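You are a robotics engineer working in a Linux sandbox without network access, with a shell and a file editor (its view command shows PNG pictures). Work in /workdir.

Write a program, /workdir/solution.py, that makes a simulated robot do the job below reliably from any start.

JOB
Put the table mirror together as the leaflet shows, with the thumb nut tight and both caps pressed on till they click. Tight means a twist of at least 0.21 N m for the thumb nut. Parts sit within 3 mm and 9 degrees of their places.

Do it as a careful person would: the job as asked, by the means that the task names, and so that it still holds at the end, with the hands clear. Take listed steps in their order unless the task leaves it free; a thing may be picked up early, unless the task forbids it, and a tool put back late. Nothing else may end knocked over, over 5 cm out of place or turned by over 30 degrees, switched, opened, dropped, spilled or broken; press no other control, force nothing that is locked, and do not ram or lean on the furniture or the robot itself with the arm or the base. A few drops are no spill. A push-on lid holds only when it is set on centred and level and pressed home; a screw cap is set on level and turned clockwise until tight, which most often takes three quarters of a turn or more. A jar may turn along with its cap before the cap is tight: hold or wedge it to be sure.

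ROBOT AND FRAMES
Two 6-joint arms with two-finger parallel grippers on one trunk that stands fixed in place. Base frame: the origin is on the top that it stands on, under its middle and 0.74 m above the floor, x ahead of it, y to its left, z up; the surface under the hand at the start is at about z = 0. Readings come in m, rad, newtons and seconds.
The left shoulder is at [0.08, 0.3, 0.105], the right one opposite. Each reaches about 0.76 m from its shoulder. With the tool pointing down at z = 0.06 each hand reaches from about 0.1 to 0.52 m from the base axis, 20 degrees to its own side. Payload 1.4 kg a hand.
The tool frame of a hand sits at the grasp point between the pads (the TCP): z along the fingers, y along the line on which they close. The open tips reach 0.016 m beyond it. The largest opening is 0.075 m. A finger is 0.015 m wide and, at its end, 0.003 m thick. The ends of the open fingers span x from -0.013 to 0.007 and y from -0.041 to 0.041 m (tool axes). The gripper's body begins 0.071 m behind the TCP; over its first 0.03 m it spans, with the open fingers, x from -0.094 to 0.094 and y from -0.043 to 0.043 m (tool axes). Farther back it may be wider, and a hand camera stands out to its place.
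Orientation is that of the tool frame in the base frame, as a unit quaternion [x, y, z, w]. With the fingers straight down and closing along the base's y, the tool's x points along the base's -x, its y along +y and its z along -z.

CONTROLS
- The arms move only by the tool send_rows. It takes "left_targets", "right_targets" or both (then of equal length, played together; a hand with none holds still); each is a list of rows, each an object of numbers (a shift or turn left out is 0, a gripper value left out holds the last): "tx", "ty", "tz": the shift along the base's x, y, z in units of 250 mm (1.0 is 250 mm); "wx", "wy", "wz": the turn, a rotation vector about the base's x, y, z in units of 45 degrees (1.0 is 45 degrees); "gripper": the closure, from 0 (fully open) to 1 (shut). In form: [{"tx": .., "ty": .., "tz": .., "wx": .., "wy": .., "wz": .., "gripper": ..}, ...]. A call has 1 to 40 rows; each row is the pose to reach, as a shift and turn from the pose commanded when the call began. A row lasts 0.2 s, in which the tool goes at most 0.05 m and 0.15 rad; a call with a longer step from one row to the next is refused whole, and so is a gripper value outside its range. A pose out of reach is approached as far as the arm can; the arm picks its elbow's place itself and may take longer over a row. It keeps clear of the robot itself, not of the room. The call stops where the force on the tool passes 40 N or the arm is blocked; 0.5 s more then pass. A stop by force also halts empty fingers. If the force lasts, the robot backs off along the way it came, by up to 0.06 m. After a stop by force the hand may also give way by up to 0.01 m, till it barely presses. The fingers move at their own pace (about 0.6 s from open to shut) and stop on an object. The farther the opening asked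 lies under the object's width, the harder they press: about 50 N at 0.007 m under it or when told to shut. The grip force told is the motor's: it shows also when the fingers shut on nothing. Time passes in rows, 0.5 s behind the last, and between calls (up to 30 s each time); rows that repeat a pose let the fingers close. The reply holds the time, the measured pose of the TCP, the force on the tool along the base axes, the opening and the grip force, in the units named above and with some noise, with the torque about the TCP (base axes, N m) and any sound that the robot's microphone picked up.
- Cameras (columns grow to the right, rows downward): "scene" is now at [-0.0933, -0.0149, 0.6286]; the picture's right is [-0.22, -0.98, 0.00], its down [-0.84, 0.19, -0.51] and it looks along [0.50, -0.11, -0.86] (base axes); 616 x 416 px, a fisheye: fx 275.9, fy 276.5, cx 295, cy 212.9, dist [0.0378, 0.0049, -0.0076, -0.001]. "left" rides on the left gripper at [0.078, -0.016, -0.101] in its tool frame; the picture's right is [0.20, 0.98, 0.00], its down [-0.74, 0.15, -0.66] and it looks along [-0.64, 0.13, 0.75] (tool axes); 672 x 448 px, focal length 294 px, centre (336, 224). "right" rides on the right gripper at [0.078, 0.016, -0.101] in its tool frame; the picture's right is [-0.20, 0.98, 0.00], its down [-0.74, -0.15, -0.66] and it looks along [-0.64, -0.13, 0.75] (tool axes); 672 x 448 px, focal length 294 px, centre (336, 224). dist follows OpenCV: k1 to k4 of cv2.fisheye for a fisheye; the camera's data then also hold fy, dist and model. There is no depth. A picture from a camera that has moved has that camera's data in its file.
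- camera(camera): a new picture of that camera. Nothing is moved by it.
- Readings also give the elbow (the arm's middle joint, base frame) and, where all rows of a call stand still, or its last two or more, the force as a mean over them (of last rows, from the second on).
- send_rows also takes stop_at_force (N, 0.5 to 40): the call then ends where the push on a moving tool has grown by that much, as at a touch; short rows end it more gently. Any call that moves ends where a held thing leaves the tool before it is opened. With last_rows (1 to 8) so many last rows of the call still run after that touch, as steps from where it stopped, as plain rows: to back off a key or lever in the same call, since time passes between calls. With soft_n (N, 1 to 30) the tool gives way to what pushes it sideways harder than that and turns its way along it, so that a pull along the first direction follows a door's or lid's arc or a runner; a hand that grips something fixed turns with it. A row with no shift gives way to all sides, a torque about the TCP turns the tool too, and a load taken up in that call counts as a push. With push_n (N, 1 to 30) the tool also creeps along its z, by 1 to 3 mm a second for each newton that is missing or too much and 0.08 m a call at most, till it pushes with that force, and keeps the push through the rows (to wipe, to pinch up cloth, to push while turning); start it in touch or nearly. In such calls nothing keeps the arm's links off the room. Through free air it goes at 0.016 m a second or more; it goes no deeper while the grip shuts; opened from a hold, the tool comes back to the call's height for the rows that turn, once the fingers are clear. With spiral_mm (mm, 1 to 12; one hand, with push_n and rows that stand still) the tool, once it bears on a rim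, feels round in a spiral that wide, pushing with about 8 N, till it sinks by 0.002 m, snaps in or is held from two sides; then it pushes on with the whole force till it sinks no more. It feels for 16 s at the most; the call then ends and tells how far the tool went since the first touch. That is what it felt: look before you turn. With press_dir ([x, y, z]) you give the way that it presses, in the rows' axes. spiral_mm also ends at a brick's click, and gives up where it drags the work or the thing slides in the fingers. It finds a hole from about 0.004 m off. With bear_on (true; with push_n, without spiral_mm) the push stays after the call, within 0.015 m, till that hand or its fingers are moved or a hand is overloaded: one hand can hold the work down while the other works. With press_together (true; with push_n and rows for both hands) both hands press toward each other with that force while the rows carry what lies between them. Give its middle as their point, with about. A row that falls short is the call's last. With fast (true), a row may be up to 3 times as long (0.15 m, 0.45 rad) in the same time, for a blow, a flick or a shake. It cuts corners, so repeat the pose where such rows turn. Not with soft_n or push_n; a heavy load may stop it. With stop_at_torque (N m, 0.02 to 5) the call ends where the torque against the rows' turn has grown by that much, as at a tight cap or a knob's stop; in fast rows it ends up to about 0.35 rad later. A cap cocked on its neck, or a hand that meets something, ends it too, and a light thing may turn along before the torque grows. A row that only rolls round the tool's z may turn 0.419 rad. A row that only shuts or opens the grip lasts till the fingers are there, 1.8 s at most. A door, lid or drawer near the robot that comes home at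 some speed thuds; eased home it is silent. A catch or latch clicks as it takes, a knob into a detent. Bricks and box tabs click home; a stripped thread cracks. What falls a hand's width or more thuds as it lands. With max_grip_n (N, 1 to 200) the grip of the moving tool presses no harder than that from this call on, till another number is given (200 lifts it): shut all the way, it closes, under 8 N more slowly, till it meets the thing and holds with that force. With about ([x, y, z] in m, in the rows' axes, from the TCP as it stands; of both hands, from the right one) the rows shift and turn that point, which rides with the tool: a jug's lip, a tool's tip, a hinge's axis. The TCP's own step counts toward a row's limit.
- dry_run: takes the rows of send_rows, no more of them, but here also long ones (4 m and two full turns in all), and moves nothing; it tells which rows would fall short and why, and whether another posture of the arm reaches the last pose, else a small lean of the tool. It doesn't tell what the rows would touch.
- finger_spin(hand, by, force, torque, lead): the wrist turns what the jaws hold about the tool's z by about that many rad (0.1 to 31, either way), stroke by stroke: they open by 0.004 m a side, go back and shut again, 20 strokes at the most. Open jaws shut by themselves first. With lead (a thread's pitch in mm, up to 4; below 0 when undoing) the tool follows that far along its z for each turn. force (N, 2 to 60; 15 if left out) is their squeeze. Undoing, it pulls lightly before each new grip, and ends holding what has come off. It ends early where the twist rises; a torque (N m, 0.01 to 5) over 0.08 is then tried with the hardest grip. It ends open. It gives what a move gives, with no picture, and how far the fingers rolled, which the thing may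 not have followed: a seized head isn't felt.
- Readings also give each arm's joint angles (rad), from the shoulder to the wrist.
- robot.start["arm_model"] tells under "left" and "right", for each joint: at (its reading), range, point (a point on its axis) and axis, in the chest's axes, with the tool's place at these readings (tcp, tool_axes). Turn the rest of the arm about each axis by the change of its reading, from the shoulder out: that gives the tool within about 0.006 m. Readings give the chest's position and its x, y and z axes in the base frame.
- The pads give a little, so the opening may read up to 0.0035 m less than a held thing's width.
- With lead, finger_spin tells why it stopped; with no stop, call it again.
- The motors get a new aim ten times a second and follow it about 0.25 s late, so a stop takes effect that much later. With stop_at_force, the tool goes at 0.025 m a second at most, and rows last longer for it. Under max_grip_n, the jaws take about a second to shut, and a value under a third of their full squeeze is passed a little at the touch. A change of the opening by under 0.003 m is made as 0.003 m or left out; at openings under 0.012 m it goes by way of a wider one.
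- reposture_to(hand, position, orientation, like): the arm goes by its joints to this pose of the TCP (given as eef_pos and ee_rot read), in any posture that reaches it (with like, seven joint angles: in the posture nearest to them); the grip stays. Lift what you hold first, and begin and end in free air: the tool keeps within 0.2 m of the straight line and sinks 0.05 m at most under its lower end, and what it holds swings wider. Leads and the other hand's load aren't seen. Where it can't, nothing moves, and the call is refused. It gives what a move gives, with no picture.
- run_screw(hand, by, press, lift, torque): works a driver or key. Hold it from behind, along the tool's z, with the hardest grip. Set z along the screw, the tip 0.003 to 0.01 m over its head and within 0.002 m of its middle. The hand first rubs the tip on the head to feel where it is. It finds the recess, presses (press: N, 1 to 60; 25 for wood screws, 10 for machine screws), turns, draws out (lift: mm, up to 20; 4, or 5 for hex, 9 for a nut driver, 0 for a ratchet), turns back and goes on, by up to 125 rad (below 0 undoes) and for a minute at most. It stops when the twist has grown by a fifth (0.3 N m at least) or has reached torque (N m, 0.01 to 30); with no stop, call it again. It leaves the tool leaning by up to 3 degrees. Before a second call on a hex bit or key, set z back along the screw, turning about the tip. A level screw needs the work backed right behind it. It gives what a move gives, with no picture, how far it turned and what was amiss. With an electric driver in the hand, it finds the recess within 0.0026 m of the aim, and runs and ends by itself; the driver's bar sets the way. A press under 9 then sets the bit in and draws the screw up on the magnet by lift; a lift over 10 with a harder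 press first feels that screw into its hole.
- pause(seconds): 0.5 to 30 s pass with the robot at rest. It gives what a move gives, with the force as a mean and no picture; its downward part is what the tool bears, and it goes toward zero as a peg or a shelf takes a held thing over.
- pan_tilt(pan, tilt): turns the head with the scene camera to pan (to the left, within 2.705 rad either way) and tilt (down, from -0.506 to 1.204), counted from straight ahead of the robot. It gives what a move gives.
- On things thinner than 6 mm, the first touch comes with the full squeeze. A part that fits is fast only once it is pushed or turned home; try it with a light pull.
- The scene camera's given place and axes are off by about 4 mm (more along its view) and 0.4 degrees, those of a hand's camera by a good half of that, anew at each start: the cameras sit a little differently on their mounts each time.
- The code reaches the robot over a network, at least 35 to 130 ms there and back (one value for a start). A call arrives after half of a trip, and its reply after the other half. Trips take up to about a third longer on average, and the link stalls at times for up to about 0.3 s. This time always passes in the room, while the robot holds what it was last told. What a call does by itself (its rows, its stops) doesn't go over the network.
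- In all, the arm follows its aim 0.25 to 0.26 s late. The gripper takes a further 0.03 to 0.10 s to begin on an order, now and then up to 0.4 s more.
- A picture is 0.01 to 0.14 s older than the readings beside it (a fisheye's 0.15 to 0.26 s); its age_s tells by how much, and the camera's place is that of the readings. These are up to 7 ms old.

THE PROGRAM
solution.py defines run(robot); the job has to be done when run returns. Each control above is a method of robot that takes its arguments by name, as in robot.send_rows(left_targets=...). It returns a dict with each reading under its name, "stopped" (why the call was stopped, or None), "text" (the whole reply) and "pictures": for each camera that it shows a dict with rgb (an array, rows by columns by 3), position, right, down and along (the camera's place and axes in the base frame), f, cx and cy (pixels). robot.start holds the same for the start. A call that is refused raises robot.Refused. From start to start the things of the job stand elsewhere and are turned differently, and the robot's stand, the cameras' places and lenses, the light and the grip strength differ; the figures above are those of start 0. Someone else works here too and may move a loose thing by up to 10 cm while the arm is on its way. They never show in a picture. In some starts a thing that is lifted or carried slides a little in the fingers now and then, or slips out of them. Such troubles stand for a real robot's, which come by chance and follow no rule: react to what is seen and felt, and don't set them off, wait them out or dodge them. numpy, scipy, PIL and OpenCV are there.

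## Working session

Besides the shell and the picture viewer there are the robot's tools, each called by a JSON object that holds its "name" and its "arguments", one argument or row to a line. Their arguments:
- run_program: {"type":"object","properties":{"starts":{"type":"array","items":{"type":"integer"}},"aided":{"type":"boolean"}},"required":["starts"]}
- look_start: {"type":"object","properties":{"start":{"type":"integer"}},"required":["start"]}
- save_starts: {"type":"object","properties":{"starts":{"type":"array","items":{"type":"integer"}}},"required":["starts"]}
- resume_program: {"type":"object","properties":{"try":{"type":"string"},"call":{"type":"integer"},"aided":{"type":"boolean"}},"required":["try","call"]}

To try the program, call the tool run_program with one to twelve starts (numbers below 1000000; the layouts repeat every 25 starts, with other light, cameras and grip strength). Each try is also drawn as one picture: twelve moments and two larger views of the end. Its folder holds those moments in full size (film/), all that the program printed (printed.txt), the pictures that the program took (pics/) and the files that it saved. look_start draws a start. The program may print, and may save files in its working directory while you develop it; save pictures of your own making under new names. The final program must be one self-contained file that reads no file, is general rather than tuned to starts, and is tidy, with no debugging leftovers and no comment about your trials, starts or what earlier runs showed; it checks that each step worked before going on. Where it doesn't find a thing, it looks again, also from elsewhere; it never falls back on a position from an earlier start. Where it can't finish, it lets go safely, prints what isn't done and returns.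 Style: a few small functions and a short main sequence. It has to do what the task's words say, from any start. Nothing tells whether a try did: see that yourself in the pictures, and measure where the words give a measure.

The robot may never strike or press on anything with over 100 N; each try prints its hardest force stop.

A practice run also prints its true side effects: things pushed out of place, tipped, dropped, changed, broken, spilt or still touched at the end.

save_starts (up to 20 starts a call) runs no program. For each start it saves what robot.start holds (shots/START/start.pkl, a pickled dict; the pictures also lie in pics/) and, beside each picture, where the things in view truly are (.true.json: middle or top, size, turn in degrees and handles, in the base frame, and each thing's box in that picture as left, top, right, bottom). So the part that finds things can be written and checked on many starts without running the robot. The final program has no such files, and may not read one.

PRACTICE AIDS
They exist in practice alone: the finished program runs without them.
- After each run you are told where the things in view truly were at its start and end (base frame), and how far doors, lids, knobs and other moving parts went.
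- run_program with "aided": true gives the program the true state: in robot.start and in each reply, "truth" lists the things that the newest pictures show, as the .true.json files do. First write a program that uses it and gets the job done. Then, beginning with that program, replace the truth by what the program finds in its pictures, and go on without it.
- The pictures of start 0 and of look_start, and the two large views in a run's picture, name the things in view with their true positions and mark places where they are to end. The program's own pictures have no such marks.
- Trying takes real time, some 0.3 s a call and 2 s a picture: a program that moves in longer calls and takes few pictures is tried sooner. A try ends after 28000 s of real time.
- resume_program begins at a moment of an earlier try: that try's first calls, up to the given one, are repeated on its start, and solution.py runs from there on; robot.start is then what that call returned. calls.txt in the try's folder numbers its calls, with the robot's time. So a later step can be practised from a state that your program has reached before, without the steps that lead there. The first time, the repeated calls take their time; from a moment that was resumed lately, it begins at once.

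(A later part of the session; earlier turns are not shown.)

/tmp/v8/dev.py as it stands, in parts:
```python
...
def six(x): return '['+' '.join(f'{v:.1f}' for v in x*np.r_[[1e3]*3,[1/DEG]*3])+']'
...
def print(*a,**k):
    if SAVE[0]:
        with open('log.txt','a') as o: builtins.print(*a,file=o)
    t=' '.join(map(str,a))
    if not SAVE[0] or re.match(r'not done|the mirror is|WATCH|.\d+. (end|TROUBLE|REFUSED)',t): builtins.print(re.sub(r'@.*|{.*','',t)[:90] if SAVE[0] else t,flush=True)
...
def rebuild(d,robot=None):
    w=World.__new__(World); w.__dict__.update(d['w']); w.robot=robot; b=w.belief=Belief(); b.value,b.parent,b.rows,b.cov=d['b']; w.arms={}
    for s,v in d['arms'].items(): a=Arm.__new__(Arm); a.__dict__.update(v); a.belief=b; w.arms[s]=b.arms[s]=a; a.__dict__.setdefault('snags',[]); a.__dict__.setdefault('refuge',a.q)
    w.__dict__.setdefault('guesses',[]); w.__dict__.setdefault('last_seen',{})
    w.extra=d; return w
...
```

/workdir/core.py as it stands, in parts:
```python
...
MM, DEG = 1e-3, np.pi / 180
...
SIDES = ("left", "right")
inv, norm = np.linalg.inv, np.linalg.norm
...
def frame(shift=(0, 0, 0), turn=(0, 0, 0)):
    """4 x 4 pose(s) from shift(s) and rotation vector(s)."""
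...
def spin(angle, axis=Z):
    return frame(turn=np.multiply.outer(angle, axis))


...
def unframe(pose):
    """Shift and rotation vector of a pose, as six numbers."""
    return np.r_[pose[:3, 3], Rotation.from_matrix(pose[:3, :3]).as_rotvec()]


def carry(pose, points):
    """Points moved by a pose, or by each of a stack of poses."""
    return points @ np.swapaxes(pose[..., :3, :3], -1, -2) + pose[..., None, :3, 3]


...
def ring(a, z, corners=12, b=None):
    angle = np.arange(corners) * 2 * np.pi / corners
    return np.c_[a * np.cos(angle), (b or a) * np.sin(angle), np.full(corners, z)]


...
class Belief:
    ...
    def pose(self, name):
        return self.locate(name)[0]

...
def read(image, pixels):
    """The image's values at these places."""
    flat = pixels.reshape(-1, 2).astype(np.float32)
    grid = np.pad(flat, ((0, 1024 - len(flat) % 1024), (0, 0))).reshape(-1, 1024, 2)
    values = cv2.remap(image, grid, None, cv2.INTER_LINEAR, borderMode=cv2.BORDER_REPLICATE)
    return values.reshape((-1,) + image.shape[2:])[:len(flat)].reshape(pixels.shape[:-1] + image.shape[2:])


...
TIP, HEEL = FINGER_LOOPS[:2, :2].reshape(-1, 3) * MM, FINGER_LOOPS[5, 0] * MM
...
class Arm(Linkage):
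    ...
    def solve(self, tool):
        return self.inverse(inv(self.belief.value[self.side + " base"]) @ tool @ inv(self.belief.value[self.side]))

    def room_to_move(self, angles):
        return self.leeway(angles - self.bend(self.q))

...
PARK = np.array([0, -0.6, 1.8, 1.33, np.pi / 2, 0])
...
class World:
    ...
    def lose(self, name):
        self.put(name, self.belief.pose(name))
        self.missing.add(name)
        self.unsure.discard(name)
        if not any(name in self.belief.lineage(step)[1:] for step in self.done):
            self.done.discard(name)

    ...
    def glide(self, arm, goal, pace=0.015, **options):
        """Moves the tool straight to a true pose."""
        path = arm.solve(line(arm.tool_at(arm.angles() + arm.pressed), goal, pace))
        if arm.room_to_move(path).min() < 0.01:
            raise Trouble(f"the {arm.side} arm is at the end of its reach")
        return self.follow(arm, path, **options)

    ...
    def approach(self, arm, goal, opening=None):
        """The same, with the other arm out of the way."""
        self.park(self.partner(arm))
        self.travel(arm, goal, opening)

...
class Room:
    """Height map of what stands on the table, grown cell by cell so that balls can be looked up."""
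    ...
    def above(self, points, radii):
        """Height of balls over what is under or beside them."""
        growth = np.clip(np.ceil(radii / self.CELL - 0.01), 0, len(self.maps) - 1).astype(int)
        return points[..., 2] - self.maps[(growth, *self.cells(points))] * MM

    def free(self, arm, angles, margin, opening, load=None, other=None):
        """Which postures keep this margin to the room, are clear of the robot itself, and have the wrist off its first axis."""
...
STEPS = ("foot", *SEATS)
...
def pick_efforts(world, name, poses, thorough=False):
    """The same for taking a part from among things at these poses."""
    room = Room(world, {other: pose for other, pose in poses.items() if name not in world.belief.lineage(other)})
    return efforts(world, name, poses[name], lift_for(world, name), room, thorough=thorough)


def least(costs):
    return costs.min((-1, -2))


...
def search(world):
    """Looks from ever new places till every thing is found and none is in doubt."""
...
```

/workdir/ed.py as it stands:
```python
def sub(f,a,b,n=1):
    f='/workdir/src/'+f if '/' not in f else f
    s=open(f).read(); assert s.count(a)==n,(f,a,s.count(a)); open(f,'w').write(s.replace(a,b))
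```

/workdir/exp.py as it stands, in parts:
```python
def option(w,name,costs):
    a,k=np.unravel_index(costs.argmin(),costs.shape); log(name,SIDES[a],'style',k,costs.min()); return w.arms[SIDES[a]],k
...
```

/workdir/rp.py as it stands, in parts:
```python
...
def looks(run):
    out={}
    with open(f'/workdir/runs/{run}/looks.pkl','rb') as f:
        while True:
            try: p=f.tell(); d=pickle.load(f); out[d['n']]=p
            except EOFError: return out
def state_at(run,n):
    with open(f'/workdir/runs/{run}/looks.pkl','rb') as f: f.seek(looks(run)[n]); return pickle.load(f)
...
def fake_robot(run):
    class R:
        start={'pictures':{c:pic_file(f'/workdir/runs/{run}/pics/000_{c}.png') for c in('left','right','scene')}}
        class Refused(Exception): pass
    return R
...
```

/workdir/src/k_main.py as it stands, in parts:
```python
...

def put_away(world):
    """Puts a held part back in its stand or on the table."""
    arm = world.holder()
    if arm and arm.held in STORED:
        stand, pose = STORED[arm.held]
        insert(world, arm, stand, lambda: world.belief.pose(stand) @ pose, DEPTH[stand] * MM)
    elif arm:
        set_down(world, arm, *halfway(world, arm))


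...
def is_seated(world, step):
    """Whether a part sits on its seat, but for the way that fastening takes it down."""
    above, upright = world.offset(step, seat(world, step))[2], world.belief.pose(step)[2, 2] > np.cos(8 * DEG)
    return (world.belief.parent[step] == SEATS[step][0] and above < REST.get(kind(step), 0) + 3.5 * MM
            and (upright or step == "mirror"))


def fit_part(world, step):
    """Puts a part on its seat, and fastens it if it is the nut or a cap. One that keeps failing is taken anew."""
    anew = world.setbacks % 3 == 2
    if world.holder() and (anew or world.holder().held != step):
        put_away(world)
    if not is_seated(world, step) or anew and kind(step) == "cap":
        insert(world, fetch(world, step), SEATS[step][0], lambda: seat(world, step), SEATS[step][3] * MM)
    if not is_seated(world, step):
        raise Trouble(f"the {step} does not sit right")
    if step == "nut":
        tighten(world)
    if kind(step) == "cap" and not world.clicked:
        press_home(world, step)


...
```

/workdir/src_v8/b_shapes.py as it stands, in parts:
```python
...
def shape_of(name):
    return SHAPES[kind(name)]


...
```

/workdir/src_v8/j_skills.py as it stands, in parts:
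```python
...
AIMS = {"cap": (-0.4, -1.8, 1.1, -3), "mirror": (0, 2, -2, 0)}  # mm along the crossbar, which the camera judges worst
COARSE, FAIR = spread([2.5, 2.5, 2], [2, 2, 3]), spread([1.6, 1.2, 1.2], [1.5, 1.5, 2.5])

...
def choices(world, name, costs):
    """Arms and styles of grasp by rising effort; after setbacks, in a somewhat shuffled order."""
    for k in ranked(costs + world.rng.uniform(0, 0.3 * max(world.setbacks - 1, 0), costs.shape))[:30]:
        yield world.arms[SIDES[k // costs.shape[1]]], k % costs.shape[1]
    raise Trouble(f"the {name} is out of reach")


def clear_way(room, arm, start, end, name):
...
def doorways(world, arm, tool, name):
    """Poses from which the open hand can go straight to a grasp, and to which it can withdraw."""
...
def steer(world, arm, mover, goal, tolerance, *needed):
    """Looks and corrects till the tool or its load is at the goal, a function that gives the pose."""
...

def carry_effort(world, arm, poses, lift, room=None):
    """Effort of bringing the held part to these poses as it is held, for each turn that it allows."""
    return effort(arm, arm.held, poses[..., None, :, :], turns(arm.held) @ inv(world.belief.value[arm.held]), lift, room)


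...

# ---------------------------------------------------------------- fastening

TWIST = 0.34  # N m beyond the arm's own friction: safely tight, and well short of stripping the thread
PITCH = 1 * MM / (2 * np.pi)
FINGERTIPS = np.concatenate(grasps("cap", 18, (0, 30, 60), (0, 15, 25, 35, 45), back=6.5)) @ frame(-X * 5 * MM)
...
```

```bash
cd /workdir && export OMP_NUM_THREADS=1; cat /tmp/o1.txt | tail -2; grep -n -A4 "^def ring" src/b_shapes.py; python - <<'E'
from ed import sub
sub('j_skills.py','''def carry_effort(world, arm, poses, lift, room=None):''','''def nudges(world, name):
    """Ways to push a part to where it can be taken, the easiest first: the arm, and the tool's poses on the way."""
    poses, options = world.poses(), []
    hull, room, beside = carry(poses[name], shape_of(name).hull), Room(world, poses), Room(world, world.poses(name))
    middle, leans = hull.mean(0) * [1, 1, 0], POKES @ frame(-TIP.max(0) * Z)
    leans[:, 2, 3] += 3 * MM - carry(leans, TIP)[..., 2].min(1)
    for way in spin(np.arange(0, 360, 30) * DEG)[:, :3, 0]:
        gain = least(pick_efforts(world, name, {**poses, name: frame(way * NUDGE) @ poses[name]}))
        if np.isinf(gain) or (beside.above((hull + way * NUDGE) * [1, 1, 0], np.array(0.0)) < 0).any():
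            continue
        behind, (left, right) = ((hull - middle) @ way).min() - 0.014, np.percentile(hull @ np.cross(Z, way), (100, 0))
        for arm, share in itertools.product(world.arms.values(), (0, -0.3, 0.3)):
            start = frame(middle + way * behind + np.cross(Z, way) * share * (left - right)) @ leans
            tools = np.stack([start @ frame(-Z * 0.04), start, *(frame(way * k * (NUDGE + 0.012)) @ start for k in (0.5, 1))], 1)
            for k, (space, margin) in enumerate(((room, 6 * MM), (room, MM), (beside, MM), (beside, MM))):
                tools = tools[arm.room_to_move(arm.solve(tools[:, k])) > 0.08]
                tools = tools[space.free(arm, arm.solve(tools[:, k]), margin, 0, other=PARK)] if len(tools) else tools
            options += [(gain + 9 * abs(share) + 2 * path[1, 2, 2] + world.rng.uniform(0, 2), arm, path) for path in tools]
    return [option[1:] for option in sorted(options, key=lambda option: option[0])]


def nudge(world, name):
    """Pushes a part that no grasp can reach out of its corner, with the shut fingertips."""
    for arm, (door, start, _, end) in nudges(world, name)[:1]:
        before = inv(world.belief.pose(name))
        world.approach(arm, arm.solve(door), 0)
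        steer(world, arm, arm.side, lambda: world.belief.pose(name) @ before @ start, FAIR, name)
        world.last_seen[name] = world.belief.pose(name)[:3, 3] + (end - start)[:3, 3]
        world.glide(arm, frame((end - start)[:3, 3]) @ world.belief.pose(arm.side), pace=0.004)
        world.lose(name)
        world.glide(arm, world.belief.pose(arm.side) @ frame(-Z * 0.04))


def carry_effort(world, arm, poses, lift, room=None):''')
sub('j_skills.py','''COARSE, FAIR =''','''POKES = np.array([spin(yaw * DEG) @ spin(roll * DEG, X) @ spin(np.pi - pitch * DEG, Y)
                  for yaw in range(0, 360, 15) for roll in (-25, 0, 25) for pitch in (-30, -15, 0, 20, 35, 47)])
NUDGE = 45 * MM
COARSE, FAIR =''')
E
python build.py; grep -n "out of reach" runs/039_start312/log.txt | head -2; cat > t_n.py <<'E'
from rp import *
for a in sys.argv[1:]:
    run,n=a.split(':'); n=int(n); n=min(k for k in looks(run) if k>=n); w=rebuild(state_at(run,n),fake_robot(run)); t=time.time()
    step=next(s for s in STEPS if s not in w.done); o=nudges(w,step)
    builtins.print(a,step,six(unframe(w.belief.pose(step))),'foot',six(unframe(w.belief.pose('foot'))),'pick',least(pick_efforts(w,step,w.poses(),True)),len(o),f'{time.time()-t:.0f}s')
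    for arm,p in o[:3]: builtins.print('   ',arm.side,p[1,:3,3]*1e3,'way',(p[3]-p[1])[:3,3]*1e3,'z',p[1,:3,2],'x',p[1,:3,0])
E
(timeout 150 python t_n.py 042_start402:450 042_start400:288 > /tmp/o1.txt 2>&1 &); timeout 150 python t_n.py 042_start406:97 039_start312:$(grep  "out of reach" runs/039_start312/log.txt | tail -1 | sed 's/\[\([0-9]*\)\].*/\1/'); sleep 3; cat /tmp/o1.txt
```

```text
042_start400:284 post 2 [564.6 -464.0 8.0 -66.4 71.1 66.4] set()
    7s none inf inf|the post 2 is out of reach|none inf inf|the post 2 is out of reach|none inf inf|the post 2 is out of reach
7:def ring(a, z, corners=12, b=None):
8-    angle = np.arange(corners) * 2 * np.pi / corners
9-    return np.c_[a * np.cos(angle), (b or a) * np.sin(angle), np.full(corners, z)]
10-
11-
256:[454] TROUBLE the cap 2 is out of reach @ _run_module_as_main>_run_code>run>assemble>fit_part>fetch>pick><genexpr>>choices
257:setback: the cap 2 is out of reach
042_start406:97 column [108.5 55.9 12.7 112.4 44.8 -120.2] foot [180.6 1.6 -0.0 0.1 -0.0 104.1] pick inf 0 1s
042_start402:450 cap 1 [157.5 109.4 11.4 -85.0 57.6 85.0] foot [145.1 19.8 -0.1 -0.0 0.1 87.0] pick inf 35 2s
    left [185.87 128.13  16.57] way [-57.   0.   0.] z [-0.26 -0.41 -0.88] x [-0.97  0.11  0.23]
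    left [130.   128.91  16.57] way [57.  0.  0.] z [-0.14 -0.46 -0.88] x [-0.96 -0.14  0.23]
    left [131.55 130.47  15.9 ] way [57.  0.  0.] z [-0.25 -0.57 -0.78] x [-0.86 -0.25  0.45]
042_start400:288 post 2 [562.3 -466.7 8.0 -65.3 71.7 65.3] foot [239.3 -120.5 0.1 -0.1 -0.0 -106.0] pick inf 246 1s
    right [ 586.01 -425.06   17.6 ] way [-57.   0.   0.] z [ 0.52  0.04 -0.85] x [-0.56  0.77 -0.31]
    right [ 586.39 -428.7    18.88] way [-57.   0.   0.] z [ 0.5   0.29 -0.82] x [-0.71 -0.41 -0.57]
    right [ 587.73 -418.52   18.88] way [-57.   0.   0.] z [ 0.41 -0.41 -0.82] x [-0.58  0.58 -0.57]
Traceback (most recent call last):
  File "/workdir/t_n.py", line 3, in <module>
    run,n=a.split(':'); n=int(n); n=min(k for k in looks(run) if k>=n); w=rebuild(state_at(run,n),fake_robot(run)); t=time.time()
    ^^^^^
ValueError: too many values to unpack (expected 2)
```

```bash
cd /workdir && export OMP_NUM_THREADS=1; python - <<'E'
import re
from ed import sub
s=open('src/j_skills.py').read()
a=s.index('def nudges('); b=s.index('def carry_effort(')
new='''def sweeps(arm, starts, way, room, beside):
    """Of these poses behind a part, those that the shut hand can come to and push on from, with their doorways."""
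    tools = np.stack([starts @ frame(-Z * 0.04), starts, frame(way / 2) @ starts, frame(way) @ starts], 1)
    for k, (space, margin) in enumerate(((room, 6 * MM), (room, MM), (beside, MM), (beside, MM))):
        tools = tools[arm.room_to_move(arm.solve(tools[:, k])) > 0.08]
        if len(tools):
            tools = tools[space.free(arm, arm.solve(tools[:, k]), margin, 0, other=PARK)]
    return tools[:, :2]


def nudges(world, name):
    """Ways to push a part to where it can be taken: the effort, the arm, its doorway and start, and the push."""
    poses = world.poses()
    hull, rooms = carry(poses[name], shape_of(name).hull), (Room(world, poses), Room(world, world.poses(name)))
    middle, pokes = hull.mean(0) * [1, 1, 0], POKES @ frame(-TIP.max(0) * Z)
    pokes[:, 2, 3] += 4 * MM - carry(pokes, TIP)[..., 2].min(1)
    for way in ring(1, 0):
        cost = least(pick_efforts(world, name, {**poses, name: frame(way * NUDGE) @ poses[name]}))
        if np.isfinite(cost) and (rooms[1].above((hull + way * NUDGE) * [1, 1, 0], np.array(0.0)) >= 0).all():
            behind, across = middle + way * (((hull - middle) @ way).min() - 0.014), np.cross(Z, way)
            for arm, aside in itertools.product(world.arms.values(), (0, -0.3, 0.3)):
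                starts, push = frame(behind + across * aside * np.ptp(hull @ across)) @ pokes, way * (NUDGE + 0.012)
                for door, start in sweeps(arm, starts, push, *rooms):
                    yield cost + 9 * abs(aside) + 2 * start[2, 2] + world.rng.uniform(0, 2), arm, door, start, push


def nudge(world, name):
    """Pushes a part out of an awkward place with the shut fingertips, if there is a way, and finds it again."""
    for _, arm, door, start, push in sorted(nudges(world, name), key=lambda option: option[0])[:1]:
        behind = inv(world.belief.pose(name)) @ start
        world.approach(arm, arm.solve(door), 0)
        steer(world, arm, arm.side, lambda: world.belief.pose(name) @ behind, COARSE)
        world.handled.add(name)
        world.last_seen[name], world.guesses = world.belief.pose(name)[:3, 3] + push, []
        world.lose(name)
        world.glide(arm, frame(push) @ world.belief.pose(arm.side), pace=0.004)
        world.glide(arm, world.belief.pose(arm.side) @ frame(-Z * 0.04))
        search(world)


'''
s=s[:a]+s[b:]
s=s.replace('''

# ---------------------------------------------------------------- fastening''','\n\n'+new.rstrip()+'''


# ---------------------------------------------------------------- fastening''')
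open('src/j_skills.py','w').write(s)
sub('j_skills.py','''        yield world.arms[SIDES[k // costs.shape[1]]], k % costs.shape[1]
''','''        yield world.arms[SIDES[k // costs.shape[1]]], k % costs.shape[1]
    if world.belief.parent[name] is None:
        world.unsure.add(name)
''')
sub('k_main.py','''        put_away(world)
    if not is_seated(world, step) or anew''','''        put_away(world)
    elif world.setbacks in (3, 5, 7, 9) and world.belief.parent[step] is None:
        nudge(world, step)
    if not is_seated(world, step) or anew''')
sub('k_main.py','''One that keeps failing is taken anew."""''','''One that keeps failing is moved first."""''')
E
python build.py; grep -n -B3 -A3 "^def sweeps" src/j_skills.py | head -12; cat > t_n.py <<'E'
from rp import *
for a in sys.argv[1:]:
    run,n=a.split(':'); n=int(n); n=min(k for k in looks(run) if k>=n); w=rebuild(state_at(run,n),fake_robot(run)); t=time.time()
    step=next(s for s in STEPS if s not in w.done); o=sorted(nudges(w,step),key=lambda o:o[0])
    builtins.print(a,step,six(unframe(w.belief.pose(step))),'foot',six(unframe(w.belief.pose('foot'))),'pick',least(pick_efforts(w,step,w.poses(),True)),len(o),f'{time.time()-t:.0f}s')
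    for c,arm,d,p,push in o[:2]: builtins.print('   ',f'{c:.1f}',arm.side,p[:3,3]*1e3,'way',push*1e3,'z',p[:3,2],'x',p[:3,0])
E
(timeout 150 python t_n.py 042_start402:450 042_start400:288 042_start415:299 042_start405:292 > /tmp/o1.txt 2>&1 &); timeout 150 python t_n.py 042_start406:97 039_start312:454 042_start408:163 ; sleep 3; cat /tmp/o1.txt; ls runs/042_start402/*.pkl runs/042_start415/*.pkl runs/042_start413/*.pkl | tr '\n' ' ' | sed 's/runs\/042_start//g'
```

```text
260-    raise Trouble(f"no grasp of the {step} suits its seat")
261-
262-
263:def sweeps(arm, starts, way, room, beside):
264-    """Of these poses behind a part, those that the shut hand can come to and push on from, with their doorways."""
265-    tools = np.stack([starts @ frame(-Z * 0.04), starts, frame(way / 2) @ starts, frame(way) @ starts], 1)
266-    for k, (space, margin) in enumerate(((room, 6 * MM), (room, MM), (beside, MM), (beside, MM))):
042_start406:97 column [108.5 55.9 12.7 112.4 44.8 -120.2] foot [180.6 1.6 -0.0 0.1 -0.0 104.1] pick inf 0 1s
039_start312:454 cap 2 [200.3 28.6 -0.0 -0.0 -0.0 -90.5] foot [196.4 -60.2 0.1 -0.1 0.1 -91.1] pick inf 2 3s
    3.0 left [231.85  33.47  17.53] way [-49.36  28.5    0.  ] z [-0.09 -0.78 -0.62] x [-0.48  0.58 -0.66]
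    3.2 left [225.93  32.58  17.53] way [-49.36  28.5    0.  ] z [ 0.31 -0.72 -0.62] x [-0.7   0.26 -0.66]
042_start408:163 crossbar [391.1 234.2 11.4 -85.3 33.5 -33.6] foot [221.8 -39.8 -0.0 -0.0 0.2 -103.0] pick 5.06587285881972 1725 3s
    1.5 left [393.68 337.93  20.11] way [ -0. -57.   0.] z [ 0.17 -0.3  -0.94] x [-0.47  0.81 -0.34]
    1.6 left [396.19 333.58  18.7 ] way [ -0. -57.   0.] z [-0. -0. -1.] x [ 0.  1. -0.]
042_start402:450 cap 1 [157.5 109.4 11.4 -85.0 57.6 85.0] foot [145.1 19.8 -0.1 -0.0 0.1 87.0] pick inf 35 2s
    3.7 left [185.87 128.13  17.57] way [-57.   0.   0.] z [-0.26 -0.41 -0.88] x [-0.97  0.11  0.23]
    3.7 left [130.   128.91  17.57] way [57.  0.  0.] z [-0.14 -0.46 -0.88] x [-0.96 -0.14  0.23]
042_start400:288 post 2 [562.3 -466.7 8.0 -65.3 71.7 65.3] foot [239.3 -120.5 0.1 -0.1 -0.0 -106.0] pick inf 253 1s
    3.7 right [ 590.14 -420.93   20.11] way [-57.   0.   0.] z [ 0.24 -0.24 -0.94] x [-0.66  0.66 -0.34]
    3.8 right [ 586.39 -428.7    19.88] way [-57.   0.   0.] z [ 0.5   0.29 -0.82] x [-0.71 -0.41 -0.57]
042_start415:299 post 1 [209.6 -10.1 0.0 -0.0 0.0 99.6] foot [143.9 -21.4 -0.1 -0.0 0.1 -94.2] pick 0.7502961880382518 0 1s
042_start405:292 post 1 [234.8 107.6 8.0 101.1 41.4 -101.1] foot [141.3 22.1 -0.1 -0.0 0.0 84.1] pick inf 0 1s
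402/ck_017.pkl 402/ck_047.pkl 402/ck_074.pkl 402/ck_077.pkl 402/ck_091.pkl 402/ck_143.pkl 402/ck_171.pkl 402/ck_197.pkl 402/ck_354.pkl 402/ck_377.pkl 402/ck_401.pkl 402/ck_425.pkl 402/ck_440.pkl 402/ck_447.pkl 402/ck_448.pkl 402/ck_449.pkl 402/ck_450.pkl 402/ck_451.pkl 402/ck_452.pkl 402/ck_453.pkl 402/ck_454.pkl 402/ck_455.pkl 402/ck_456.pkl 402/looks.pkl 413/ck_017.pkl 413/ck_043.pkl 413/ck_062.pkl 413/ck_099.pkl 413/ck_120.pkl 413/ck_182.pkl 413/ck_204.pkl 413/ck_338.pkl 413/ck_360.pkl 413/ck_374.pkl 413/ck_489.pkl 413/ck_590.pkl 413/ck_694.pkl 413/ck_796.pkl 413/looks.pkl 415/ck_017.pkl 415/ck_042.pkl 415/ck_069.pkl 415/ck_098.pkl 415/ck_102.pkl 415/ck_127.pkl 415/ck_264.pkl 415/ck_278.pkl 415/ck_288.pkl 415/ck_293.pkl 415/ck_298.pkl 415/ck_305.pkl 415/ck_312.pkl 415/ck_317.pkl 415/ck_322.pkl 415/ck_326.pkl 415/ck_334.pkl 415/ck_340.pkl 415/looks.pkl 
```

```bash
cd /workdir && ls && cp -r src src_v9 && wc -l src/*.py && cat build.py
```

```text
X.py
Y.py
ba0.pkl
ba0.py
build.py
cal0.pkl
cal0.py
cal1.py
core.py
core_v3.py
dev.py
dump.py
e1.py
ed.py
exp.py
exp1.py
exp2.py
exp3.py
exp4.py
exp5.py
exp6.py
kin.py
layouts.json
layouts.py
lg.sh
lib0.py
masks.pkl
mock.py
mock_drop.py
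mock_move.py
mock_prep.py
mockst
movs.py
old
ov.py
ovs.py
pics
res.py
rp.py
runs
sheet.py
shots
solution.py
src
src_v1
src_v2
src_v3
src_v4
src_v5
src_v6
src_v7
src_v8
st246.pkl
start0
t_c.py
t_cal.py
t_caps.py
t_ck.py
t_det.py
t_dry.py
t_dry2.py
t_dry3.py
t_edges.py
t_f.py
t_far.py
t_far2.py
t_fit.py
t_guess.py
t_h.py
t_held.py
t_ins.py
t_kp.py
t_n.py
t_noise.py
t_nut.py
t_nuts.py
t_o.py
t_off.py
t_p.py
t_palm.py
t_park.py
t_prof.py
t_q.py
t_r.py
t_r2.py
t_route.py
t_s.py
t_s2.py
t_s3.py
t_seq.py
t_site.py
t_tight.py
t_to.py
t_tour.py
t_v.py
t_w.py
t_x.py
t_x2.py
t_x3.py
t_y.py
t_yaw.py
t_yaw2.py
t_z.py
vis0.py
x1.py
x_dry.py
x_search.py
    89 src/a_frames.py
   230 src/b_shapes.py
    80 src/c_arm.py
    90 src/d_belief.py
   236 src/e_vision.py
    78 src/f_hand.py
   327 src/g_world.py
   303 src/h_plan.py
   265 src/i_search.py
   434 src/j_skills.py
    81 src/k_main.py
  2213 total
import sys,glob
src=''.join(open(f).read() for f in sorted(glob.glob('/workdir/src/[a-z]_*.py')))
open('/workdir/core.py','w').write(src.rstrip()+'\n')
if len(sys.argv)>1:
    extra='' if sys.argv[1]=='final' else '\n\n'+''.join(open('/workdir/'+f).read()+'\n' for f in sys.argv[1:])
    open('/workdir/solution.py','w').write(src.rstrip()+'\n'+extra)
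```

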